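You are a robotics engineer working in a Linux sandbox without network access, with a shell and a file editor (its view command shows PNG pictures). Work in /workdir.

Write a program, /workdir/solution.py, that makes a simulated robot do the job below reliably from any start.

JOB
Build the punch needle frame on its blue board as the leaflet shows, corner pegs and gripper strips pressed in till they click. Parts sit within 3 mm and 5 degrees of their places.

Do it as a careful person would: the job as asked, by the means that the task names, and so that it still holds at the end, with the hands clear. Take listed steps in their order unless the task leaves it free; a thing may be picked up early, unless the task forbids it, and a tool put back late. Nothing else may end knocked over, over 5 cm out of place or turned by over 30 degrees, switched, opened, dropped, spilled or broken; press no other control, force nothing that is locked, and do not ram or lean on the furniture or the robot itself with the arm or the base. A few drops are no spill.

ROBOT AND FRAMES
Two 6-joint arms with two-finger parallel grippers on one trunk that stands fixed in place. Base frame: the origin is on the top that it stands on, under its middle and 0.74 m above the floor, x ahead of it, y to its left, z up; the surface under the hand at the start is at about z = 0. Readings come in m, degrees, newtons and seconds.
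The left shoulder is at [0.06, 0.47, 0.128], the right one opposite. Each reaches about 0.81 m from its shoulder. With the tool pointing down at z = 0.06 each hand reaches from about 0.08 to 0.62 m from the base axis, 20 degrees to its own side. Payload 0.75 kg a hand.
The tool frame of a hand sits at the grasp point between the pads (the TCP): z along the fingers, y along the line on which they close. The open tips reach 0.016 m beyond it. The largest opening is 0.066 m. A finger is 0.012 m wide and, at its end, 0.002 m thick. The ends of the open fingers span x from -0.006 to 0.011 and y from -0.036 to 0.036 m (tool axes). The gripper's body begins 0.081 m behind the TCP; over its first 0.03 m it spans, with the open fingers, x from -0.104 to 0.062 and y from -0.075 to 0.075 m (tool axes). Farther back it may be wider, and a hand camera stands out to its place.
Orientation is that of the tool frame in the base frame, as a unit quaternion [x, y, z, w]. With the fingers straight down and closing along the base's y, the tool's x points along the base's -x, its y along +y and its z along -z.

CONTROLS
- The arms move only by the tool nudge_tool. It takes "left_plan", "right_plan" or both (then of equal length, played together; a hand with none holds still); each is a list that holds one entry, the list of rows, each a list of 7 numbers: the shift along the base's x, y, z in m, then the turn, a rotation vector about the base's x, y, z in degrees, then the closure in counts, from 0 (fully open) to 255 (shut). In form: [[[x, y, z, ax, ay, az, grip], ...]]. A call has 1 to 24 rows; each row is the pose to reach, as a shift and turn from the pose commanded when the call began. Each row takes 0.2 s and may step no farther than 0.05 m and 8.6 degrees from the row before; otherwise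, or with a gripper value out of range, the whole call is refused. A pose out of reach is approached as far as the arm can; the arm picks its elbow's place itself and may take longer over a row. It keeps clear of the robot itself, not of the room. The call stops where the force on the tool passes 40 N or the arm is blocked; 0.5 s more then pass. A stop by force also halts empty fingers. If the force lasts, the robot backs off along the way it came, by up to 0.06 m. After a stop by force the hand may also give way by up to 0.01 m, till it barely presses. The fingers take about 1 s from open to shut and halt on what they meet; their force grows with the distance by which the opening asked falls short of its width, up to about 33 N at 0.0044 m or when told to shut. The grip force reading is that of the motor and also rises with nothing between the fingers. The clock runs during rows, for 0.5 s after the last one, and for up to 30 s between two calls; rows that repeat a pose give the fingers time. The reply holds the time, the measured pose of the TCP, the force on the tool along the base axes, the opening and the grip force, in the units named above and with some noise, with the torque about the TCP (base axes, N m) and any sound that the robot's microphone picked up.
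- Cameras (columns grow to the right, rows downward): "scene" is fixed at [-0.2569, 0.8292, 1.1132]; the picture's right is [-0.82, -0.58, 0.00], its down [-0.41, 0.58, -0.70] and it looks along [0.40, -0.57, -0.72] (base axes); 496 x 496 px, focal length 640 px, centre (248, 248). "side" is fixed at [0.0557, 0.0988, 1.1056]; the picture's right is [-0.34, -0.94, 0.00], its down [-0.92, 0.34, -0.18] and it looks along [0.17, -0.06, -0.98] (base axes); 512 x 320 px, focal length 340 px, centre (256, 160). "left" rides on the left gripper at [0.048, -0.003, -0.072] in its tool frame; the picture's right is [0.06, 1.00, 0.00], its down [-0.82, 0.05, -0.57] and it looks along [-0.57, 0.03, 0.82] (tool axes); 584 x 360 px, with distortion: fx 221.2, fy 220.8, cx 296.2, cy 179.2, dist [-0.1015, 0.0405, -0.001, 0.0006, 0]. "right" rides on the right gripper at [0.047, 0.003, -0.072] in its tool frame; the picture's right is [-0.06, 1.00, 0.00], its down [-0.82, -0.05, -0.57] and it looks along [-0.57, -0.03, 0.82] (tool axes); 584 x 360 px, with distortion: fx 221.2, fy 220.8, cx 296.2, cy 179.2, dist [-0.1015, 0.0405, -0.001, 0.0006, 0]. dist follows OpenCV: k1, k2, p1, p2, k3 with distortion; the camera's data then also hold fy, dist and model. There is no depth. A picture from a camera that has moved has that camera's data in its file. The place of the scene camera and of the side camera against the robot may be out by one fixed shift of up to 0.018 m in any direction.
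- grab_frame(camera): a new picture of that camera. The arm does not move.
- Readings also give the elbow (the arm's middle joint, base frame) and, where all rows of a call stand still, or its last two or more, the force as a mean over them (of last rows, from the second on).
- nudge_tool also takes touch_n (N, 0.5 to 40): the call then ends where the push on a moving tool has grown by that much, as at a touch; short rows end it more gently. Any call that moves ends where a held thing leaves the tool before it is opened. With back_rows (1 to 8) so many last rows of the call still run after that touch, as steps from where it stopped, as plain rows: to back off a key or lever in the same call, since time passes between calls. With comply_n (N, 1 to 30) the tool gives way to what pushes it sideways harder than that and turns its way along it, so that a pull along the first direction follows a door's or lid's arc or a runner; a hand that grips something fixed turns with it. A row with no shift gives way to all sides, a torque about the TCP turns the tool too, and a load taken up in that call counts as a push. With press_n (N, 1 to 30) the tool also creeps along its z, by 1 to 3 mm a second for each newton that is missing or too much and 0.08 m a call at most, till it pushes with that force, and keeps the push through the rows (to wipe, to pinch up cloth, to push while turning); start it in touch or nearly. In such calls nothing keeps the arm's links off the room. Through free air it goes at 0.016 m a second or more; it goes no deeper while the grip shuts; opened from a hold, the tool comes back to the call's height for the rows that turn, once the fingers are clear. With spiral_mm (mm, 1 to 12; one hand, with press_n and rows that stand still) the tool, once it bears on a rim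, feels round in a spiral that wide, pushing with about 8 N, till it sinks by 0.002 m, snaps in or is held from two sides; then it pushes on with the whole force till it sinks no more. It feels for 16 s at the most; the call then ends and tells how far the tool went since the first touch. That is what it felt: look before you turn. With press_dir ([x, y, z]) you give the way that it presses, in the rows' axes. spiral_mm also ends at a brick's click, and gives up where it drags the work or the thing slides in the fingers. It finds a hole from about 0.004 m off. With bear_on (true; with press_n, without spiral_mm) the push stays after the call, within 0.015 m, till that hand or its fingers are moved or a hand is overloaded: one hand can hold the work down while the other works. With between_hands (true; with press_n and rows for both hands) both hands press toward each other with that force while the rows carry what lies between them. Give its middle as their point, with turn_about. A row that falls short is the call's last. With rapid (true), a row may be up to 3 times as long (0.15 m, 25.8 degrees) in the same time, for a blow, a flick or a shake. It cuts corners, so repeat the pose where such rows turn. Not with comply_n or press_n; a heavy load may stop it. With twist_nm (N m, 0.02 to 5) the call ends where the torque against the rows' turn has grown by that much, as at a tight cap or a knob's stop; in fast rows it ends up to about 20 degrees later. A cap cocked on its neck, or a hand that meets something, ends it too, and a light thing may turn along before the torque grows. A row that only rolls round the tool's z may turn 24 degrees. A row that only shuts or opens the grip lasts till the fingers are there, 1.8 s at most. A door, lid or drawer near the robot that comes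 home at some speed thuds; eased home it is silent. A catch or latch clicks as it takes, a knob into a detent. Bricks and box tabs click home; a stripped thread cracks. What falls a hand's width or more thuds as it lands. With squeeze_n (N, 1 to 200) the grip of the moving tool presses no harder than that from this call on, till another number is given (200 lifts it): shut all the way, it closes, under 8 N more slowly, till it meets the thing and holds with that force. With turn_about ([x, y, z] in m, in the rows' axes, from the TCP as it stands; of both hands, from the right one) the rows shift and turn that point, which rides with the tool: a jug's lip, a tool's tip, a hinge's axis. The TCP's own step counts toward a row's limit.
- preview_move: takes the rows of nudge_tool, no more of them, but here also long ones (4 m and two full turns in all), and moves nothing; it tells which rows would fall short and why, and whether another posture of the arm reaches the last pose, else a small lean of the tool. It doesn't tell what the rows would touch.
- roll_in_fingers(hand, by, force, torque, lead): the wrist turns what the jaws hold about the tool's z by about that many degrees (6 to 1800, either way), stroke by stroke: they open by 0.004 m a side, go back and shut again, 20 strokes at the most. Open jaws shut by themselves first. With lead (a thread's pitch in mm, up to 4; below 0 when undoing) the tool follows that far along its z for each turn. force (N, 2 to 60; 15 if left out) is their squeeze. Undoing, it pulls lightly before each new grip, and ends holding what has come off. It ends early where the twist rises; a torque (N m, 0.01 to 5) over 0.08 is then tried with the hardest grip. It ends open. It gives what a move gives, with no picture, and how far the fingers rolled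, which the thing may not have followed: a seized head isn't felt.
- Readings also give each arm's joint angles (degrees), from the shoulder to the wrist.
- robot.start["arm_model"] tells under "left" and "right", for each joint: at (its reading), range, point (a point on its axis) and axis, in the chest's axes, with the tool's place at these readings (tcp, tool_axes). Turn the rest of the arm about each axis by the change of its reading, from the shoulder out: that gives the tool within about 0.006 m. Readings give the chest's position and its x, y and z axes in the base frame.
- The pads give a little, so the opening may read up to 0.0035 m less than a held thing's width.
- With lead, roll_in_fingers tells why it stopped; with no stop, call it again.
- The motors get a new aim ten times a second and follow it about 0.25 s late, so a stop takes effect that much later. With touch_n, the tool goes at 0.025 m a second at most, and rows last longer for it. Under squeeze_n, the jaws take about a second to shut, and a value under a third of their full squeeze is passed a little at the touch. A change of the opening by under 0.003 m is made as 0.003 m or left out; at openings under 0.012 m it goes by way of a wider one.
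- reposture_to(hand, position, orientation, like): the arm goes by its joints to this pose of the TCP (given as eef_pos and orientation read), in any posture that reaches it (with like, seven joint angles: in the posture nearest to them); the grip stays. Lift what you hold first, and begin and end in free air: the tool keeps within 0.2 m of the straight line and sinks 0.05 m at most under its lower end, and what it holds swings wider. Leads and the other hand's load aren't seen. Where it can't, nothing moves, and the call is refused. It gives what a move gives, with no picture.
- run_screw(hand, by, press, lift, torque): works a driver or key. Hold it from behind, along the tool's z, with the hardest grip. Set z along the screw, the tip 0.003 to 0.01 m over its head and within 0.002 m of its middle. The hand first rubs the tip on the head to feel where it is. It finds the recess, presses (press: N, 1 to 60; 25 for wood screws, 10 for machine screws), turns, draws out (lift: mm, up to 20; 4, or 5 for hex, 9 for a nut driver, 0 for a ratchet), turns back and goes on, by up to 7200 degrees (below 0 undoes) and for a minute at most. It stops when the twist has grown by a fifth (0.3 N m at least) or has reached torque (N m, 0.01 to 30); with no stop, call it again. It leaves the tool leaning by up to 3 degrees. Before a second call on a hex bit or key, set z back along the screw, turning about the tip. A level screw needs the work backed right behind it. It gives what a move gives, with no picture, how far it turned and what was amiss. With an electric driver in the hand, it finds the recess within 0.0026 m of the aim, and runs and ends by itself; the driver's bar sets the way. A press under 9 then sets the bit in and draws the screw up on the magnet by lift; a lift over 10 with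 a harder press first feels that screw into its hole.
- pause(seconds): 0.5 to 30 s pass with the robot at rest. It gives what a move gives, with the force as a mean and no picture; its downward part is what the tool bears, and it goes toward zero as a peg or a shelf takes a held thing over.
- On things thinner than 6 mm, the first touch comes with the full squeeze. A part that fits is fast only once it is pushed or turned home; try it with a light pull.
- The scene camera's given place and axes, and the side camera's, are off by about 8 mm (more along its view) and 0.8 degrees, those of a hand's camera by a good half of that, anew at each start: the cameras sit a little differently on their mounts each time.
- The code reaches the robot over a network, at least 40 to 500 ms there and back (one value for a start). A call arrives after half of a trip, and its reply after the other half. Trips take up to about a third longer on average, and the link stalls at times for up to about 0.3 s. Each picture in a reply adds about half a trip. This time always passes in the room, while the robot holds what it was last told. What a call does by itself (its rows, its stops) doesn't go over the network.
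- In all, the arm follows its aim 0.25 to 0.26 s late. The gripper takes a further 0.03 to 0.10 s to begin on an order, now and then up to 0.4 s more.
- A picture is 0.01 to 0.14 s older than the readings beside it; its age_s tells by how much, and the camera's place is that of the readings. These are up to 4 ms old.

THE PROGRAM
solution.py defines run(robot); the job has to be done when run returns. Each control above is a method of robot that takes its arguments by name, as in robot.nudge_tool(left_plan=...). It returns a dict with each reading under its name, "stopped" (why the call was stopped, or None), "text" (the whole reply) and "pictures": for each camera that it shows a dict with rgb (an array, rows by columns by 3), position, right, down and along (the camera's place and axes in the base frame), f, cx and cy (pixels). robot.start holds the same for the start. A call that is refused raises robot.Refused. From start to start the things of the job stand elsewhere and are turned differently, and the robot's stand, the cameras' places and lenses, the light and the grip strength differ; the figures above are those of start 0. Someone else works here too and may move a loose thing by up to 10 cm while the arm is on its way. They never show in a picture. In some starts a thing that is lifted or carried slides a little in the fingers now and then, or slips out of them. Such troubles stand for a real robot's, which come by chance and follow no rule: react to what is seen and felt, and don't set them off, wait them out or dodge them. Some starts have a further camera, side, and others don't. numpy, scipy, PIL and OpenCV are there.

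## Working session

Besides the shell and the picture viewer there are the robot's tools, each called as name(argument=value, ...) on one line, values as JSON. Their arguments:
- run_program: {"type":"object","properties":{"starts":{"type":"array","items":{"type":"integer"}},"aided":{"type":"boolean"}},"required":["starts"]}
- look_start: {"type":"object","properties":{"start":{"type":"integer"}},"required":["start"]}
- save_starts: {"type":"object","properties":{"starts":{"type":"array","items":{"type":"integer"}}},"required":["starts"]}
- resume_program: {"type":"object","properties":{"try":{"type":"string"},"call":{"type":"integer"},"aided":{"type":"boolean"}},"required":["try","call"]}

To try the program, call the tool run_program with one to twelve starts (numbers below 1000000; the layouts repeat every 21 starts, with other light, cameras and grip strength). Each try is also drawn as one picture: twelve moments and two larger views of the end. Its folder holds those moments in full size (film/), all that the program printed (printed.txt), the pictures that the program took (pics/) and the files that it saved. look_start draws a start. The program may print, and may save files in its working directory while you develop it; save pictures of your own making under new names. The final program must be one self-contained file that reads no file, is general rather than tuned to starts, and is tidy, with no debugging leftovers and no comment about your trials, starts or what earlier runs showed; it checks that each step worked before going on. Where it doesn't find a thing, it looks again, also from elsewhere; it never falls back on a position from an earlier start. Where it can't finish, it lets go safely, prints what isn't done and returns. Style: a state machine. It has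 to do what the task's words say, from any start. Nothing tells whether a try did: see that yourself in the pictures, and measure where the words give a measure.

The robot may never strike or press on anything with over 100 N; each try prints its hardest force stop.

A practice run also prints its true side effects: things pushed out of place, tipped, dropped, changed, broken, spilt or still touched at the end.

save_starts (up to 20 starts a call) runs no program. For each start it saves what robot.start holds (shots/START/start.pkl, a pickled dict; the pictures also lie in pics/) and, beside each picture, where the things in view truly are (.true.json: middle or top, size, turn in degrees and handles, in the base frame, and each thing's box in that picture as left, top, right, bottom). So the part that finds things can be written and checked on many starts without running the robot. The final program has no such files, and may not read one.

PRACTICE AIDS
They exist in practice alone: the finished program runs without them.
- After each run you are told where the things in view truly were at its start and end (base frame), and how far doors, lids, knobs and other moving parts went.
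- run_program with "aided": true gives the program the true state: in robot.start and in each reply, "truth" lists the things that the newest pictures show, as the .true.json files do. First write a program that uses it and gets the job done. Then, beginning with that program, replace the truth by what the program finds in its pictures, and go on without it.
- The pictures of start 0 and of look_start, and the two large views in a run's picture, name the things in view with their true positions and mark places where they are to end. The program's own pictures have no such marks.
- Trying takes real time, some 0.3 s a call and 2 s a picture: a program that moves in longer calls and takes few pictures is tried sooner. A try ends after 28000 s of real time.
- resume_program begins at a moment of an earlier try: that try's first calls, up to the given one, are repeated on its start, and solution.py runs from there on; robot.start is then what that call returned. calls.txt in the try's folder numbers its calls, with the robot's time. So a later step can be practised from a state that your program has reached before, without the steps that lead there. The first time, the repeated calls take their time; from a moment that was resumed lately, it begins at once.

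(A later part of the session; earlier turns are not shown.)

```bash
cd /workdir; wc -l src/*.py dev/log.py dev/main.py; cat src/e_world.py
```

```text
    85 src/a_math.py
   199 src/b_shapes.py
   161 src/c_arm.py
   266 src/d_vision.py
   304 src/e_world.py
   211 src/f_find.py
   276 src/g_plan.py
   230 src/h_hand.py
   144 src/i_frame.py
   105 src/j_tactics.py
   440 src/k_job.py
    52 dev/log.py
    56 dev/main.py
  2529 total

# ------------------------------------------------------------------ what is known

HANDS = ("left", "right")
OFFSET, SAG, BASE, TOOL, DRIFT, MOUNT = (slice(a, b) for a, b in ((0, 6), (6, 10), (10, 16), (16, 22), (22, 28), (28, 34)))
ARM_TERMS = 34


def six(shift, angle):
    return np.r_[np.broadcast_to(shift, 3), np.broadcast_to(angle, 3)].astype(float)


DRIFT_SPREAD = six(0.0003, 0.0012)
ARM_SPREAD = np.r_[0.012, 0.008, 0.012, 0.035, 0.035, 0.04, 0.001, 0.002, 0.005, 0.005,
                   six((0.006, 0.003, 0.002), (0.004, 0.008, 0.003)), six(0.0006, 0.003), DRIFT_SPREAD, six(0.005, 0.005)]
MODEL_ERROR = np.diag(six(0.00015, 0.0015) ** 2)
GOOD, SURE = 0.65, 0.88
MOVED = {kind: six((0.004, 0.004, 0.002), (0.03, 0.03, 0.05)) for kind in KIT}
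MOVED.update(board=six((0.003, 0.003, 0), (0, 0, 0.008)), peg=six((0.003, 0.003, 0.002), (0.1, 0.1, 0.2)))
SLIPPED, ROLLED = six((0.004, 0.0005, 0.003), (0.02, 0.12, 0.02)), six((0.0004, 0.0004, 0), (0, 0, 0.01))


def camera_pose(frame):
    u, _, v = np.linalg.svd(np.array([frame["right"], frame["down"], frame["along"]]).T)
    return pose(frame["position"], u @ v)


def unspun(T, way):
    """A round part's pose, turned about its own z till its x points most nearly that way."""
    y = unit(np.cross(T[:3, 2], way))
    return pose(T[:3, 3], np.c_[np.cross(y, T[:3, 2]), y, T[:3, 2]])


def hanging(T, down):
    """A peg's pose with its x toward `down`, unless the peg itself points that way."""
    return unspun(T, down if abs(T[:3, 2] @ down) < 0.9 else X)


@dataclass(eq=False)
class Body:
    """The board or a part. T is its pose in the room, or in the tool frame of the hand that holds it."""
    kind: str
    slot: slice
    T: np.ndarray = None
    holder: str = None
    width: float = 0.0
    last_pose: np.ndarray = None
    seen: int = -1
    missed: int = 0
    checks: int = 0
    placed: bool = False
    pins_known: bool = False
    moves: int = 0
    failed_grasps: list = field(default_factory=list)

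    @property
    def shape(self):
        return SHAPES[self.kind]


class World:
    """A Kalman filter over the errors of both arms and their cameras and the poses of the board and the parts."""

    def __init__(self, arms, start):
        self.chains = {h: arms[h].chain for h in HANDS}
        self.stated_mount = {h: inverse(arms[h].T) @ camera_pose(start["pictures"][h]) for h in HANDS}
        self.first = {h: i * ARM_TERMS for i, h in enumerate(HANDS)}
        self.errors = {h: np.zeros(ARM_TERMS) for h in HANDS}
        self.last_q = {h: arms[h].q for h in HANDS}
        kinds = ["board"] + [kind for kind, count in KIT.items() for _ in range(count)]
        self.bodies = [Body(kind, slice(2 * ARM_TERMS + 6 * i, 2 * ARM_TERMS + 6 * i + 6)) for i, kind in enumerate(kinds)]
        self.board, self.parts = self.bodies[0], self.bodies[1:]
        self.P = np.diag(np.r_[ARM_SPREAD, ARM_SPREAD, np.zeros(6 * len(kinds))] ** 2)
        self.rng = np.random.default_rng(0)
        self.clock = 0

    def columns(self, hand, terms):
        return slice(self.first[hand] + terms.start, self.first[hand] + terms.stop)

    def tool(self, hand, q):
        """The tool's true pose at these readings, and its twist for each term of the state."""
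        e, chain = self.errors[hand], self.chains[hand]
        load = chain.gravity(q)[1:5]
        T, points, axes = chain.forward(q + e[OFFSET] + np.r_[0, e[SAG] * load, 0])
        base = pose(chain.shoulder + e[BASE][:3], turn(e[BASE][3:])) @ pose(-chain.shoulder)
        T = nudged(base @ T @ nudged(np.eye(4), e[TOOL]), e[DRIFT])
        H = np.zeros((6, len(self.P)))
        H[:, self.columns(hand, OFFSET)] = joints = np.r_[np.cross(points, axes).T, axes.T]
        H[:, self.columns(hand, SAG)] = joints[:, 1:5] * load
        H[:, self.columns(hand, BASE)] = twists(chain.shoulder)
        H[:, self.columns(hand, TOOL)] = twists(T[:3, 3], T[:3, :3])
        H[:, self.columns(hand, DRIFT)] = twists(T[:3, 3])
        return T, H

    def reading_for(self, hand, goal):
        """What the arm must read for the tool to be truly at the goal."""
        aim = goal
        for _ in range(4):
            aim = nudged(aim, step_between(self.tool(hand, self.chains[hand].inverse(aim))[0], goal))
        return aim

    def mount(self, hand):
        return nudged(self.stated_mount[hand], self.errors[hand][MOUNT])

    def camera(self, picture):
        T, H = self.tool(picture.hand, picture.q)
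        C = T @ self.mount(picture.hand)
        H[:, self.columns(picture.hand, MOUNT)] = twists(C[:3, 3], T[:3, :3])
        return C, H

    def locate(self, body):
        """A body's pose in the room, and its twist for each term of the state."""
        parent, H = self.tool(body.holder, self.last_q[body.holder]) if body.holder else (np.eye(4), np.zeros((6, len(self.P))))
        T = parent @ body.T
        H[:, body.slot] = twists(T[:3, 3], parent[:3, :3])
        return T, H

    def put(self, body, T, spread, holder=None):
        """Starts a body's estimate anew."""
        body.T, body.holder, body.missed = T, holder, 0
        self.P[body.slot, :] = self.P[:, body.slot] = 0
        self.loosen(body, spread)

    def attach(self, body, T, host):
        """Starts a body's estimate anew, at a pose that is fixed to another body."""
        J = np.eye(len(self.P))
        J[body.slot] = 0
        J[body.slot, host.slot] = twists(host.T[:3, 3] - T[:3, 3])
        body.T, self.P = T, J @ self.P @ J.T
        self.loosen(body, six(0.0003, 0.004))

    def forget(self, body):
        body.last_pose = self.locate(body)[0]
        body.T, body.holder, body.missed, body.placed, body.failed_grasps = None, None, 0, False, []

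    def loose_parts(self):
        return [part for part in self.parts if part.T is not None and not part.holder and not part.placed]

    def rehome(self, body, holder):
        """From now on the body moves with that hand, or stays in the room."""
        T, H = self.locate(body)
        parent, parent_terms = self.tool(holder, self.last_q[holder]) if holder else (np.eye(4), 0)
        J = np.eye(len(self.P))
        J[body.slot] = np.linalg.solve(twists(T[:3, 3], parent[:3, :3]), H - parent_terms)
        self.P = J @ self.P @ J.T
        body.T, body.holder = inverse(parent) @ T, holder

    def grip(self, body, hand, planned):
        """The closing pads centre the body and square it; along them it stays where it was."""
        self.rehome(body, hand)
        tip = pose(FINGER_TIP)
        if body.kind == "peg":
            body.T = unspun(body.T, planned[:3, 0])
        slip = step_between(tip, body.T @ inverse(planned) @ tip)
        free = np.array([1, 0, 1, 0, 1, 0])
        body.T = nudged(tip, slip * free) @ inverse(tip) @ planned
        self.P[body.slot, :] *= free[:, None]
        self.P[:, body.slot] *= free
        self.loosen(body, six(0.0004, 0.05 if body.kind == "peg" else (0.012, 0.012, 0.005)))
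        body.placed = False

    def save(self):
        return self.P.copy(), {h: e.copy() for h, e in self.errors.items()}, [body.T for body in self.bodies]

    def restore(self, saved):
        self.P, self.errors = saved[0].copy(), {h: e.copy() for h, e in saved[1].items()}
        for body, T in zip(self.bodies, saved[2]):
            body.T, body.missed = T, 0

    def loosen(self, body, spread, axes=np.eye(3)):
        self.loosen_together([body], spread, FINGER_TIP if body.holder else body.T[:3, 3], axes)

    def loosen_together(self, bodies, spread, pivot, axes=np.eye(3)):
        """Allows that the bodies have shifted, and turned about the pivot, as one."""
        J = np.zeros((len(self.P), 6))
        for body in bodies:
            J[body.slot] = twists(pivot - body.T[:3, 3], axes) * spread
        self.P = self.P + J @ J.T

    def follow_arm(self, hand, q):
        """The part of the arm's error that no term explains is forgotten as the arm moves on."""
        keep = np.exp(-norm(q - self.last_q[hand]) / 0.4 - 0.01)
        drift = self.columns(hand, DRIFT)
        self.errors[hand][DRIFT] *= keep
        self.P[drift, :] *= keep
        self.P[:, drift] *= keep
        self.P[drift, drift] += np.diag(DRIFT_SPREAD ** 2) * (1 - keep ** 2)
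        self.last_q[hand] = q

    def shift_state(self, change):
        for hand in HANDS:
            self.errors[hand] = self.errors[hand] + change[self.columns(hand, slice(0, ARM_TERMS))]
        for body in self.bodies:
            if body.T is not None:
                T = nudged(body.T, change[body.slot])
                body.T = unspun(T, body.T[:3, 0]) if body.kind == "peg" else T

    def relation(self, picture, body):
        """The camera's and the body's pose, and the body's step against the camera for each term of the state."""
        C, camera_terms = self.camera(picture)
        T, body_terms = self.locate(body) if body else self.tool(picture.hand, picture.q)
        return C, T, twists(-T[:3, 3]) @ (body_terms - camera_terms)

    def absorb(self, picture, body, match):
        """Corrects the state by a match that was made with the present covariance."""
        C, T, H = self.relation(picture, body)
        cross = self.P @ H.T
        cover = H @ cross + MODEL_ERROR
        wanted = inverse(C) @ nudged(T, (H @ cross) @ np.linalg.solve(cover, match.step))
        gain = np.linalg.solve(cover, cross.T).T
        self.shift_state(gain @ match.step)
        C, T, _ = self.relation(picture, body)
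        self.shift_state(gain @ step_between(T, C @ wanted))
        self.P -= cross @ np.linalg.solve(np.eye(6) + match.information @ cover, match.information) @ cross.T
        self.P = (self.P + self.P.T) / 2

    def constrain(self, H, gap, spread, gate=np.inf):
        """Takes in that H times the state's error is `gap`, unless that is too unlikely."""
        cross = self.P @ H.T
        weigh = np.linalg.inv(H @ cross + np.diag(spread ** 2))
        if gap @ weigh @ gap > gate ** 2:
            return False
        self.shift_state(cross @ weigh @ gap)
        self.P -= cross @ weigh @ cross.T
        return True

    def screens(self, body):
        """What may stand between a camera and the body."""
        return [(other.shape, self.locate(other)[0], -2e-4 if other.placed else 5e-4)
                for other in self.bodies if other is not body and other.T is not None]

    def match(self, picture, body):
        """Fits a body (None for the camera's own fingers) to the picture; None where too little of it shows."""
        C, T, H = self.relation(picture, body)
        cover = H @ self.P @ H.T + MODEL_ERROR
        if body is None:
            outline = Outline(picture, C, finger_shape(picture.width), T, [], own=True)
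        else:
            outline = Outline(picture, C, body.shape, T, self.screens(body))
        if outline.count < 12 or outline.scant and outline.sway(cover) > 1.5:
            return None
        match = outline.fit(cover, self.rng)
        if body and (body.holder or match.edges > 0.85 and match.count >= 40):
            match.fill = 1.0
        return match if match.count >= max(12, outline.count / 3) and (match.quality > 0.8 or not outline.scant) else None

    def learn_mount(self, pictures):
        """Finds how one camera truly sits on its gripper from the outline of the fingers."""
        for picture in sorted(pictures, key=lambda p: -getattr(self.match(p, None), "quality", 0)):
            match = self.match(picture, None)
            if match and match.quality > 0.85:
                self.absorb(picture, None, match)

    def observe(self, picture):
        """Fits all that the picture should show, the surest first, and notes what has moved or is gone."""
        self.clock += 1
        self.follow_arm(picture.hand, picture.q)
        picture.mask_fingers(self.mount(picture.hand))
        picture.matches = {}
        for body in sorted((b for b in self.bodies if b.T is not None), key=self.doubt):
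            if body.kind == "peg" and not (body.holder or body.placed):
                self.loosen(body, ROLLED)
            match = self.match(picture, body)
            if match is None:
                continue
            if match.quality < SURE:
                tight = self.P
                self.loosen(body, SLIPPED if body.holder else MOVED[body.kind])
                wide = self.match(picture, body)
                if wide and wide.count >= 20 and wide.quality > max(GOOD + 0.1, match.quality + 0.05 + 5 / wide.count):
                    match = wide
                else:
                    self.P = tight
            picture.matches[body] = match
            if match.quality > GOOD:
                self.absorb(picture, body, match)
                self.lay_flat(body)
                body.seen, body.missed = self.clock, 0
            elif match.quality < 0.45 and match.edges < 0.7 and match.count >= 20:
                body.missed += 1
        picture.camera = self.camera(picture)[0]

    def doubt(self, body):
        """How far the body's middle may be off."""
        return np.sqrt(np.trace(self.P[body.slot, body.slot][:3, :3]))

    def on_felt(self, points, margin=0.0):
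        return (abs(carry(inverse(self.board.T), points)[..., :2]) < FELT_HALF - margin).all(-1)

    def lay_flat(self, body):
        """A part that is seen lying about level on the felt or the table lies exactly so."""
        if body.holder or body is self.board:
            return
        peg, centre = body.kind == "peg", body.T[:3, 3]
        if peg:
            body.T = hanging(body.T, -Z)
        axis = np.argmax(abs(body.T[2, :3]))
        tilt = swing(body.T[:3, axis] * np.sign(body.T[2, axis]), Z)
        gap = np.r_[BOARD_TOP * self.on_felt(centre) + body.shape.high[axis] - centre[2], tilt[:2]]
        near = abs(gap[0]) < 0.002 and norm(tilt) < (0.12 if peg else 0.03)
        even = self.on_felt(centre, 0.015) or not self.on_felt(carry(body.T, body.shape.corners), -0.006).any()
        if near and even and self.P[body.slot, body.slot][2, 2] > 0.0002 ** 2:
            spread = np.array([0.0003, 0.03, 0.03] if peg else [0.00015, 0.002, 0.002])
            self.constrain(np.eye(len(self.P))[body.slot][2:5], gap, spread, gate=4)
```

```bash
cd /workdir; cat src/d_vision.py src/b_shapes.py
```

```text
# ------------------------------------------------------------------ pictures


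def lookup(image, pixels):
    pixels = pixels.astype(np.float32)
    return cv2.remap(image, pixels[..., 0], pixels[..., 1], cv2.INTER_LINEAR, borderMode=cv2.BORDER_REPLICATE)


class Picture:
    """One frame of a hand camera, with the joint angles and the opening that it was taken at."""

    def __init__(self, frame, hand, q, width):
        self.hand, self.q, self.width = hand, q, width
        self.focal = np.array([frame["f"], frame.get("fy", frame["f"])])
        self.centre = np.array([frame["cx"], frame["cy"]])
        self.dist = np.array(frame.get("dist", np.zeros(5)))
        self.rgb = frame["rgb"]
        self.size = np.array(self.rgb.shape[1::-1])
        self.tone, self.light = (cv2.GaussianBlur((self.rgb.astype(np.float32) + 4) ** power, (0, 0), 0.6) for power in (0.5, 2.2))
        self.chances = self.room = self.camera = None
        self.matches = {}

    def project(self, points):
        """Pixels of points in the camera's frame."""
        xy = points[..., :2] / np.maximum(points[..., 2:], 1e-4)
        k1, k2, p1, p2, k3 = self.dist
        x, y = xy[..., 0], xy[..., 1]
        r2 = np.minimum(x * x + y * y, 5)
        skewed = np.stack([2 * p1 * x * y + p2 * (r2 + 2 * x * x), p1 * (r2 + 2 * y * y) + 2 * p2 * x * y], -1)
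        return (xy * (1 + r2 * (k1 + r2 * (k2 + r2 * k3)))[..., None] + skewed) * self.focal + self.centre

    def mask_fingers(self, mount):
        """Notes for each pixel how far it is from the fingers and from the picture's border."""
        free = np.ones(self.rgb.shape[:2], np.uint8)
        for side in (1, -1):
            corners = finger_lines(self.width, side)
            corners = np.vstack([corners, corners[-1] + side * 0.12 * Y])
            pixels = self.project(carry(inverse(mount), np.linspace(corners[:-1], corners[1:], 8, axis=1).reshape(-1, 3)))
            pixels = np.vstack([pixels, (pixels[-1, 0], 900), (pixels[0, 0], 900)])
            cv2.fillPoly(free, [pixels.round().astype(np.int32)], 0)
        free[[0, -1]] = free[:, [0, -1]] = 0
        self.room = cv2.distanceTransform(free, cv2.DIST_L2, 3)

    def room_at(self, points):
        """The room round the pixels of points in the camera's frame; zero where they don't show."""
        pixels = np.clip(self.project(points), 0, self.size - 1).round().astype(int)
        ahead = (points[..., 2] > 0.02) & (norm(points[..., :2], axis=-1) < 2.1 * points[..., 2])
        return self.room[pixels[..., 1], pixels[..., 0]] * ahead

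    def ribbing(self, shape, T):
        """How strongly the face of a strip that lies toward T's z is ribbed by pins; zero where it doesn't show."""
        along, across = np.meshgrid(np.arange(-100, 100) * 0.0005, np.arange(-10, 11) * 0.0005)
        local = carry(inverse(self.camera) @ T, np.dstack([along, across, np.full_like(along, STRIP_WIDTH / 2)]))
        pixels = self.project(local)
        shown = (self.room_at(local) > 3) & (lookup(self.chances[shape.stuff], pixels) > 60)
        window = np.hanning(200) * cv2.blur(shown.astype(float), (21, 1)) ** 2 * (self.room_at(local) > 3)
        if unit(carry(inverse(T), self.camera[:3, 3]) - Z * STRIP_WIDTH / 2)[2] < 0.35 or window.mean() < 0.1:
            return 0.0
        tone = lookup(self.tone, pixels).mean(2)
        waves = np.exp(2j * np.pi * np.outer(along[0], np.linspace(0.93, 1.07, 7) / PIN_PITCH))
        power = abs((tone / cv2.blur(tone, (21, 1)) - 1) * window @ waves) ** 2
        return np.median(np.sqrt(power.reshape(3, 7, -1).mean(1).max(1))) / window.sum(1).mean()


class Palette:
    """Tells the materials by their colours, taken against the felt's so that a camera's tint drops out.

    A colour is its log brightness, log red over green and log blue over green. Each row gives a material,
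    a weight, a mean colour and the lower triangle of the root of its covariance."""

    SHADES = (
        (FELT, 0.25, (-0.31, 0.04, -0.03), (0.174, 0.001, 0.040, 0.003, -0.018, 0.028)),
        (FELT, 1.75, (0.01, 0.01, 0.00), (0.124, 0.003, 0.032, 0.001, -0.014, 0.017)),
        (WOOD, 0.15, (0.15, 0.58, -0.75), (0.239, -0.019, 0.037, 0.042, -0.044, 0.047)),
        (WOOD, 1.64, (0.64, 0.50, -0.65), (0.133, -0.018, 0.030, 0.029, -0.033, 0.035)),
        (WOOD, 0.21, (0.24, 0.49, -0.62), (0.186, -0.008, 0.038, 0.001, -0.054, 0.032)),
        (ORANGE, 0.32, (-0.05, 0.80, -0.89), (0.314, -0.025, 0.037, 0.013, -0.056, 0.097)),
        (ORANGE, 0.68, (0.30, 0.72, -0.67), (0.200, -0.064, 0.048, 0.083, -0.094, 0.059)),
        (RED, 0.10, (-0.40, 1.36, -0.32), (0.207, -0.041, 0.083, 0.035, -0.052, 0.068)),
        (RED, 0.90, (0.05, 1.23, -0.32), (0.122, -0.051, 0.067, 0.009, -0.011, 0.022)),
        (GREEN, 0.12, (-0.24, 0.04, -0.96), (0.176, -0.006, 0.034, 0.018, -0.024, 0.068)),
        (GREEN, 0.88, (0.10, 0.09, -0.85), (0.126, 0.002, 0.021, 0.014, 0.035, 0.064)),
        (BROWN, 0.22, (-0.19, 0.53, -0.46), (0.371, -0.047, 0.095, 0.040, -0.153, 0.061)),
        (BROWN, 0.78, (-0.02, 0.56, -0.45), (0.233, -0.012, 0.055, 0.011, -0.072, 0.035)),
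        (ROBOT, 0.60, (-0.82, 0.36, -0.32), (0.208, -0.032, 0.036, 0.040, -0.024, 0.043)),
        (ROBOT, 0.40, (-0.38, 0.28, -0.23), (0.219, -0.009, 0.028, 0.002, -0.027, 0.036)),
        (OTHER, 1.26, (0.00, 0.59, -0.68), (0.150, -0.018, 0.029, 0.056, -0.083, 0.052)),
        (OTHER, 0.24, (0.25, 0.47, -0.41), (0.199, -0.034, 0.041, 0.061, -0.058, 0.048)),
        (OTHER, 1.00, (0.77, 0.32, -0.33), (0.270, -0.024, 0.029, 0.035, -0.027, 0.025)),
        (OTHER, 0.30, (0.27, 0.53, -1.11), (0.217, -0.022, 0.023, 0.024, -0.043, 0.097)),
    )
    AXES = np.array([[1 / 3, 1 / 3, 1 / 3], [1, -1, 0], [0, -1, 1]], np.float32)
    LOW, STEP, CELLS = np.array([-1.6, -0.3, -1.5]), np.array([0.1, 0.02, 0.02]), (30, 100, 90)

    def __init__(self):
        colours = self.LOW + self.STEP * np.indices(self.CELLS).reshape(3, -1).T
        density = np.zeros((OTHER + 1, len(colours)))
        density[OTHER] = 1.0
        for stuff, weight, mean, triangle in self.SHADES:
            root = np.zeros((3, 3))
            root[np.tril_indices(3)] = triangle
            squares = (((colours - mean) @ np.linalg.inv(root).T) ** 2).sum(1)
            density[stuff] += weight / np.linalg.det(root) * (1 + squares / 9) ** -6
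        self.table = (255 * density / density.sum(0)).astype(np.uint8)
        self.felts = {}

    def classify(self, picture):
        colour = np.log(cv2.GaussianBlur(picture.rgb.astype(np.float32), (0, 0), 0.7) + 6) @ self.AXES.T
        sample = colour[::3, ::3].reshape(-1, 3)
        blue = sample[(sample[:, 2] - sample[:, 1] > 0.18) & (sample[:, 0] > 3.4)]
        felts = self.felts.setdefault(picture.hand, [])
        if len(blue) > 1000 and len(felts) < 15:
            felts.append(np.median(blue, axis=0))
        felt = np.median(felts, axis=0) if felts else np.array([4.3, -0.22, 0.19])
        cell = np.clip((colour - (felt + self.LOW - self.STEP / 2)) / self.STEP, 0, np.array(self.CELLS) - 1).astype(np.int32)
        picture.chances = self.table[:OTHER, np.ravel_multi_index(np.moveaxis(cell, 2, 0), self.CELLS)]


@dataclass
class Match:
    """How a shape fits a picture: the step to its best pose, what the edges tell about it, and how well they agree."""
    step: np.ndarray
    information: np.ndarray
    count: int
    edges: float
    fill: float
    pixels: np.ndarray
    agrees: np.ndarray

    @property
    def quality(self):
        return self.edges * min(1.0, self.fill / 0.6)


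class Outline:
    """The edge points of one shape that a camera can see."""

    def __init__(self, picture, camera, shape, T, screens, own=False):
        self.picture, self.to_camera, self.T = picture, inverse(camera), T
        eye = carry(inverse(T), camera[:3, 3])
        point, tangent, outward, shown, outline = shape.seen_from(eye)
        local = carry(self.to_camera @ T, point)
        skip = np.ceil(3.5 * norm(local, axis=1) / picture.focal[0] / shape.spacing).astype(int)
        keep = shown & (shape.rank % skip == 0) & (local[:, 2] < 0.5)
        facing = keep.sum()
        if own:
            pixels = picture.project(local)
            keep, outline = (pixels > 6).all(1) & (pixels < picture.size - 6).all(1), np.ones(len(point), bool)
        else:
            keep &= picture.room_at(local) > 3
            keep[keep] = ~shape.hides(point[keep], eye, -2e-4)
        for other, pose_of_other, margin in screens:
            into = inverse(pose_of_other)
            keep[keep] = ~other.hides(carry(into @ T, point[keep]), carry(into, camera[:3, 3]), margin)
        self.point, self.tangent, self.outward = point[keep], tangent[keep], outward[keep]
        self.outline, self.stuff = outline[keep], shape.stuffs[keep]
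        self.count = int(keep.sum())
        self.scant = self.count < min(45, 0.3 * facing)
        crosswise = abs(self.tangent[:, np.argmax(shape.high - shape.low)]) < 0.7
        self.among_pins = crosswise & self.outline & np.isin(self.stuff, (RED, GREEN))
        self.weight = np.where(crosswise, np.clip(0.5 * (~crosswise).sum() / max(crosswise.sum(), 1), 1, 4), 1.0)

    def place(self, step):
        """Pixels, outward normals, and how far each pixel moves along its normal with the shape's step."""
        T = nudged(self.T, step)
        M = self.to_camera @ T
        local = carry(M, self.point)
        moved = self.picture.project(local + 1e-5 * np.r_[np.zeros((1, 3)), self.to_camera[:3, :3].T][:, None])
        pixels, slope = moved[0], np.moveaxis(moved[1:] - moved[0], 0, 2) / 1e-5
        along = unit(np.einsum("nij,nj->ni", slope, self.tangent @ T[:3, :3].T))
        normal = np.c_[-along[:, 1], along[:, 0]]
        pull = np.einsum("ni,nij->nj", normal, slope)
        sign = np.where((pull * (self.outward @ T[:3, :3].T)).sum(1) < 0, -1.0, 1.0)[:, None]
        pull *= sign
        return pixels, normal * sign, np.c_[pull, np.cross(self.point @ T[:3, :3].T, pull)]

    @staticmethod
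    def scan(image, pixels, normal, reach):
        """The strength of edges along each normal, in steps of half a pixel."""
        offsets = np.arange(-reach - 0.5, reach + 0.6, 0.5)
        values = lookup(image, pixels[:, None] + normal[:, None] * offsets[:, None])
        return norm(values[:, 2:] - values[:, :-2], axis=2)

    def nearest_peaks(self, image, pixels, normal, reach):
        """How far along each normal the likeliest edge lies, and how strong it is."""
        strength, rows = self.scan(image, pixels, normal, reach), np.arange(self.count)
        offsets = np.arange(-reach, reach + 0.1, 0.5)[1:-1]
        left, middle, right = strength[:, :-2], strength[:, 1:-1], strength[:, 2:]
        merit = (middle >= left) * (middle > right) * middle * np.exp(-(offsets / reach) ** 2)
        k = merit.argmax(1)
        left, middle, right, found = left[rows, k], middle[rows, k], right[rows, k], merit[rows, k] > 0.2
        return found * (offsets[k] + 0.25 * (left - right) / np.minimum(left - 2 * middle + right, -1e-6)), found * middle

    def likeness(self, pixels, normal, offsets, stuffs):
        """How much the pixels along each normal look like that point's stuff."""
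        out = np.zeros((self.count, len(offsets)), np.float32)
        for stuff in np.unique(stuffs):
            mine = stuffs == stuff
            out[mine] = lookup(self.picture.chances[stuff], pixels[mine, None] + normal[mine, None] * offsets[:, None])
        return out / 255

    def sway(self, cover):
        """By how many pixels the edges may be off."""
        slope = self.place(np.zeros(6))[2]
        return np.percentile(np.sqrt(np.einsum("ni,ij,nj->n", slope, cover, slope)), 90)

    def search(self, step, cover, rng):
        """The likeliest step, found by drawing from the covariance and scoring edges and colours."""
        pixels, normal, slope = self.place(step)
        reach = int(np.clip(3 * self.sway(cover), 2, 45))
        side = int(np.clip(reach / 2, 2, 8))
        inside = np.cumsum(self.likeness(pixels, normal, np.arange(-reach - side, reach + side + 0.1, 0.5), self.stuff), axis=1)
        contrast = (2 * inside[:, 2 * side:-2 * side] - inside[:, :-4 * side] - inside[:, 4 * side:]) / (2 * side)
        strength = self.scan(self.picture.tone, pixels, normal, reach)
        peaks = strength >= cv2.dilate(strength, np.ones((1, 3)))
        peaks = (peaks * strength / (strength + 0.5)).astype(np.float32)
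        root = np.linalg.cholesky(cover + 1e-14 * np.eye(6))
        start = np.linalg.solve(root, step)
        mean, scale, rows = start, np.eye(6), np.arange(self.count)
        for blur in (max(reach / 6, 1), max(reach / 14, 0.8), 0.7, 0.5):
            ridge = cv2.GaussianBlur(peaks, (8 * int(blur + 1) + 1, 1), 2 * blur) * np.sqrt(2 * np.pi) * 2 * min(blur, 1.5)
            score = (np.minimum(ridge, 1) * 0.6 + contrast * self.outline[:, None]) * self.weight[:, None] / self.weight.sum()
            tries = mean + np.r_[np.zeros((1, 6)), rng.standard_normal((199, 6))] @ scale.T
            column = np.rint(2 * ((tries - start) @ (slope @ root).T + reach)).astype(int)
            gain = (score[rows, np.clip(column, 0, 4 * reach)] * (abs(column - 2 * reach) <= 2 * reach)).sum(1)
            best = tries[np.argsort(0.006 * (tries ** 2).sum(1) - gain)[:14]]
            mean, scale = best[0], np.linalg.cholesky(np.cov(best.T) + 0.08 * scale @ scale.T)
        return root @ mean, reach

    def fit(self, cover, rng):
        """The best of as many searches as the doubt about the pose calls for."""
        matches = []
        while True:
            step, reach = self.search(np.zeros(6), cover, rng)
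            if reach > 10:
                step = self.search(step, cover / 4, rng)[0]
            matches.append(self.refine(step, cover))
            best = max(matches, key=lambda m: m.quality - 0.002 * m.step @ np.linalg.solve(cover, m.step))
            if len(matches) >= (reach // 12 + 1 if best.quality > 0.9 else reach // 3):
                return best

    def refine(self, step, cover):
        """Draws the shape onto the nearest edges. Blur may make the whole outline a little wider or narrower."""
        swell, depths = 0.0, np.array([-1.5, -2.5, -3.5])
        pixels, normal, _ = self.place(step)
        veiled = self.likeness(pixels, normal, depths, np.full(self.count, ROBOT)).min(1) > 0.6
        trust = self.weight * ((self.stuff == ROBOT) | ~veiled)
        for reach, tolerance in ((3, 1.2), (2.5, 0.7), (2, 0.5), (2, 0.4)):
            pixels, normal, slope = self.place(step)
            gap, strength = self.nearest_peaks(self.picture.tone, pixels, normal, reach)
            gap += self.nearest_peaks(self.picture.light, pixels + normal * gap[:, None], normal, 1.0)[0]
            strength *= ~self.among_pins | (self.likeness(pixels, normal, -depths, self.stuff).min(1) < 0.6)
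            miss, found = gap - swell * self.outline, strength > 0
            weight = trust * strength / (strength + 0.5) / (1 + (miss / tolerance) ** 2)
            weight *= min(1, 30 / max(weight.sum(), 1)) / 0.4 ** 2
            target, rim = gap + slope @ step, weight * self.outline
            coupling, firmness = slope.T @ rim, rim.sum() + 1 / 0.25 ** 2
            information = slope.T @ (slope * weight[:, None]) - np.outer(coupling, coupling) / firmness
            pull = slope.T @ (weight * target) - coupling * (rim @ target) / firmness
            step = cover @ np.linalg.solve(np.eye(6) + information @ cover, pull)
            swell = rim @ (target - slope @ step) / firmness
        agrees = found & (abs(miss) < 0.9)
        share, rim = trust * np.where(self.outline, 1, 0.4) + 1e-9, trust * self.outline + 1e-9
        inner = self.likeness(pixels, normal, depths, self.stuff).max(1)
        return Match(step, information, int((trust > 0).sum()), share @ agrees / share.sum(), rim @ inner / rim.sum(), pixels, agrees)

# ------------------------------------------------------------------ shapes

FELT, WOOD, ORANGE, RED, GREEN, BROWN, ROBOT, OTHER = range(8)

BOARD_TOP = 0.008
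FELT_HALF = np.array([0.1408, 0.4262])
BOARD_HALF = np.array([0.145, 0.43])
RACK_CENTRE, RACK_HALF, RACK_PITCH = np.array([-0.013, -0.3855, 0.0195]), np.array([0.1073, 0.015, 0.0115]), 0.058
BAR_WIDTH, BAR_HEIGHT, NOTCH_WIDTH, HOLE_RADIUS = 0.030, 0.024, 0.0308, 0.0042
LONG_NOTCH, SHORT_NOTCH = 0.100, 0.080
GROOVE_WIDTH, GROOVE_DEPTH = 0.0155, 0.004
STRIP_WIDTH, STRIP_HEIGHT, PIN_PITCH = 0.014, 0.0115, 0.0035
HEAD_RADIUS, HEAD_LENGTH, SHANK_RADIUS, SHANK_LENGTH = 0.009, 0.014, 0.004, 0.021
SITE_HALF = np.array([0.13, 0.11])
FINGER_TIP = np.array([0.0035, 0.0, 0.0155])
SAMPLE_STEP, BEVEL = 0.002, 0.00013


class Shape:
    """Points on a thing's edges, each with its tangent and the normals of the two faces that meet there,
    and the boxes that the thing fills."""

    def __init__(self, stuff):
        self.stuff = stuff
        self.samples, self.boxes = [], []

    def edge(self, a, b, first, second, outline=True, stuff=None):
        a, b = np.array([a, b]) - BEVEL * outline * (first + second)
        count = max(2, round(norm(b - a) / SAMPLE_STEP))
        for i in range(count):
            self.samples.append((a + (b - a) * (i + 0.5) / count, unit(b - a), first, second, outline,
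                                 self.stuff if stuff is None else stuff, i - count // 2, norm(b - a) / count))

    def ring(self, centre, radius, first, facing, outline, count=16):
        for i in range(count):
            out = turn(Z * 2 * np.pi * i / count) @ X
            self.samples.append((centre + radius * out, np.cross(Z, out), first, facing * out, outline,
                                 self.stuff, i, 4 * np.pi * radius / count))

    def prism(self, profile, width, centre=(0, 0, 0), stuff=None):
        """A profile in x and z, anticlockwise, drawn out along y."""
        corners = np.array([(x, 0, z) for x, z in profile]) + centre
        ends = np.roll(corners, -1, axis=0)
        normals = np.cross(Y, unit(ends - corners))
        for a, b, normal, earlier in zip(corners, ends, normals, np.roll(normals, 1, axis=0)):
            for side in (Y, -Y):
                self.edge(a + side * width / 2, b + side * width / 2, normal, side, stuff=stuff)
            self.edge(a - Y * width / 2, a + Y * width / 2, normal, earlier, np.cross(normal, earlier)[1] > 0, stuff)

    def block(self, half, centre=(0, 0, 0), stuff=None):
        x, y, z = half
        self.prism([(-x, -z), (x, -z), (x, z), (-x, z)], 2 * y, centre, stuff)
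        self.boxes.append(np.r_[np.subtract(centre, half), np.add(centre, half)])

    def done(self, low, high):
        (self.point, self.tangent, self.first, self.second,
         self.outline, self.stuffs, self.rank, self.spacing) = map(np.array, zip(*self.samples))
        self.boxes, self.low, self.high = np.array(self.boxes), np.array(low), np.array(high)
        self.corners = np.array(list(itertools.product(*zip(low, high))))
        return self

    def seen_from(self, eye):
        """The edge points, their tangents and their outward directions, and which of them face the eye
        and lie on the outline."""
        sight = unit(eye - self.point)
        a, b = (sight * self.first).sum(1), (sight * self.second).sum(1)
        outline = self.outline & (a * b <= 0)
        shown = (np.maximum(a, b) > 0) & (outline | (np.minimum(abs(a), abs(b)) > 0.15))
        return self.point, self.tangent, self.first + self.second, shown, outline

    def hides(self, points, eye, margin):
        ray = eye - points
        ray[abs(ray) < 1e-9] = 1e-9
        a = (self.boxes[:, :3] - margin - points[:, None]) / ray[:, None]
        b = (self.boxes[:, 3:] + margin - points[:, None]) / ray[:, None]
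        enter, leave = np.minimum(a, b).max(2), np.maximum(a, b).min(2)
        return ((leave > np.maximum(enter, 0)) & (enter < 1)).any(1)

    def distance(self, points):
        """From each point to the thing, below zero inside it."""
        gap = np.maximum(self.boxes[:, :3] - points[:, None], points[:, None] - self.boxes[:, 3:])
        return (norm(np.maximum(gap, 0), axis=2) + np.minimum(gap.max(2), 0)).min(1)


class PegShape(Shape):
    """A peg along z, head up, with its origin under the head."""

    PROFILE = ((HEAD_LENGTH, 0.0063), (HEAD_LENGTH - 0.003, HEAD_RADIUS), (0.001, HEAD_RADIUS), (0, 0.008),
               (0, SHANK_RADIUS), (0.001 - SHANK_LENGTH, SHANK_RADIUS), (-SHANK_LENGTH, 0.003))

    def __init__(self):
        super().__init__(BROWN)
        slopes = [np.array([0.0, 1.0])] + [unit(np.array([z0 - z1, r1 - r0]))
                                           for (z0, r0), (z1, r1) in zip(self.PROFILE, self.PROFILE[1:])] + [np.array([0.0, -1.0])]
        self.flanks = []
        for i, (z, radius) in enumerate(self.PROFILE):
            if i != 4:
                count = 28 if radius > 0.005 else 14
                for k in range(count):
                    out = turn(Z * 2 * np.pi * k / count) @ X
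                    first, second = (s[0] * out + s[1] * Z for s in slopes[i:i + 2])
                    self.samples.append((z * Z + radius * out, np.cross(Z, out), first, second, True, BROWN, k, 0.004))
        self.rims = len(self.samples)
        for top, bottom, radius in ((HEAD_LENGTH - 0.004, 0.002, HEAD_RADIUS), (-0.002, 0.002 - SHANK_LENGTH, SHANK_RADIUS)):
            for side in (1, -1):
                for k, z in enumerate(np.arange(bottom, top + 1e-4, 0.002)):
                    self.samples.append((z * Z, Z, X, X, True, BROWN, k, 0.004))
                    self.flanks.append(side * radius)
        self.flanks = np.array(self.flanks)
        self.cylinders = ((0.0005, HEAD_LENGTH - 0.0005, HEAD_RADIUS), (0.0005 - SHANK_LENGTH, 0.001, SHANK_RADIUS))
        self.done((-HEAD_RADIUS, -HEAD_RADIUS, -SHANK_LENGTH), (HEAD_RADIUS, HEAD_RADIUS, HEAD_LENGTH))

    def seen_from(self, eye):
        point, tangent, outward, shown, outline = super().seen_from(eye)
        point, toward = point.copy(), unit(eye * [1, 1, 0])
        lean = np.minimum(abs(self.flanks) / max(norm(eye[:2]), 1e-6), 1)
        out = np.outer(lean, toward) + np.outer(np.sign(self.flanks) * np.sqrt(1 - lean ** 2), np.cross(Z, toward))
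        point[self.rims:] += out * abs(self.flanks)[:, None]
        outward[self.rims:], outline[self.rims:] = out, lean < 0.9
        return point, tangent, outward, outline | (shown & (point[:, 2] == HEAD_LENGTH) & (toward @ eye < eye[2])), outline

    def hides(self, points, eye, margin):
        ray, hit = eye - points, np.zeros(len(points), bool)
        for bottom, top, radius in self.cylinders:
            ends = np.sort((np.array([bottom - margin, top + margin]) - points[:, 2:]) / (ray[:, 2:] + 1e-12), axis=1)
            enter, leave = np.maximum(ends[:, 0], 0), np.minimum(ends[:, 1], 1)
            nearest = -(points[:, :2] * ray[:, :2]).sum(1) / ((ray[:, :2] ** 2).sum(1) + 1e-12)
            at = points + np.clip(nearest, enter, leave)[:, None] * ray
            hit |= (enter < leave) & (norm(at[:, :2], axis=1) < radius + margin)
        return hit

    def distance(self, points):
        gaps = [np.c_[norm(points[:, :2], axis=1) - radius, np.maximum(bottom - points[:, 2], points[:, 2] - top)]
                for bottom, top, radius in self.cylinders]
        return np.min([norm(np.maximum(g, 0), axis=1) + np.minimum(g.max(1), 0) for g in gaps], axis=0)


def bar_shape(stuff, length, notch, notches_up, groove):
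    shape = Shape(stuff)
    end, w, h = length / 2, BAR_WIDTH / 2, BAR_HEIGHT / 2
    a, b = notch - NOTCH_WIDTH / 2, notch + NOTCH_WIDTH / 2
    profile = [(-end, -h), (end, -h), (end, h), (b, h), (b, 0), (a, 0), (a, h), (-a, h), (-a, 0), (-b, 0), (-b, h), (-end, h)]
    shape.prism(profile if notches_up else [(-x, -z) for x, z in profile], BAR_WIDTH)
    x, y, floor = groove / 2, GROOVE_WIDTH / 2, h - GROOVE_DEPTH
    low, high = (-h, 0) if notches_up else (0, h)
    boxes = [(-a, -w, -h, a, w, floor)]
    for s in (1, -1):
        shape.edge((-x, s * y, h), (x, s * y, h), Z, -s * Y, False)
        shape.edge((s * x, -y, h), (s * x, y, h), Z, -s * X, False)
        shape.ring(np.array([s * notch, 0, high]), HOLE_RADIUS, Z, -1, False)
        boxes += [(-a, s * y, floor, a, s * w, h), (s * x, -w, floor, s * a, w, h),
                  (s * a, -w, low, s * b, w, high), (s * b, -w, -h, s * end, w, h)]
    shape.boxes = [np.r_[np.minimum(box[:3], box[3:]), np.maximum(box[:3], box[3:])] for box in boxes]
    return shape.done((-end, -w, -h), (end, w, h))


def strip_shape(stuff, length):
    shape, half = Shape(stuff), np.array([length, STRIP_WIDTH, STRIP_HEIGHT]) / 2
    shape.block(half)
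    return shape.done(-half, half)


def board_shape():
    shape = Shape(WOOD)
    x, y = FELT_HALF
    for s in (1, -1):
        shape.edge((-x, s * y, BOARD_TOP), (x, s * y, BOARD_TOP), Z + s * Y / 99, -Z + s * Y / 99, stuff=FELT)
        shape.edge((s * x, -y, BOARD_TOP), (s * x, y, BOARD_TOP), Z + s * X / 99, -Z + s * X / 99, stuff=FELT)
    shape.block(RACK_HALF, RACK_CENTRE)
    for i in range(4):
        shape.ring(RACK_CENTRE + ((i - 1.5) * RACK_PITCH, 0, RACK_HALF[2]), 0.0046, Z, -1, False)
    return shape.done((*-BOARD_HALF, 0), (*BOARD_HALF, RACK_CENTRE[2] + RACK_HALF[2]))


def finger_lines(width, side):
    """One finger's edges in the tool frame: far inner root, far tip, near tip, outer tip and outer shoulder."""
    far, near = np.array([-0.0014, width / 2, 0.0155]), np.array([0.0084, width / 2, 0.0155])
    outer = near + 0.002 * Y
    return np.array([far + 0.085 * np.array([-0.367, 0.103, -1]), far, near, outer,
                     outer + 0.036 * np.array([0.2, 0.438, -1])]) * [1, side, 1]


def finger_shape(width):
    shape = Shape(ROBOT)
    for side in (1, -1):
        root, far, near, outer, shoulder = finger_lines(width, side)
        for a, b, span, out in ((far, root, (0.05, 0.65), -side * Y), (far, near, (0.15, 0.85), -side * Y),
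                                (outer, shoulder, (0.06, 0.72), X + Z)):
            shape.edge(a + (b - a) * span[0], a + (b - a) * span[1], out / 99 + Z, out / 99 - Z)
    shape.boxes = np.zeros((0, 6))
    return shape.done((-0.03, -0.05, -0.05), (0.02, 0.05, 0.02))


SHAPES = {"board": board_shape(), "peg": PegShape(),
          "long bar": bar_shape(WOOD, 0.26, LONG_NOTCH, True, 0.1515),
          "short bar": bar_shape(ORANGE, 0.22, SHORT_NOTCH, False, 0.1113),
          "long strip": strip_shape(RED, 0.15), "short strip": strip_shape(GREEN, 0.11)}
KIT = {"long bar": 2, "short bar": 2, "long strip": 2, "short strip": 2, "peg": 4}
```

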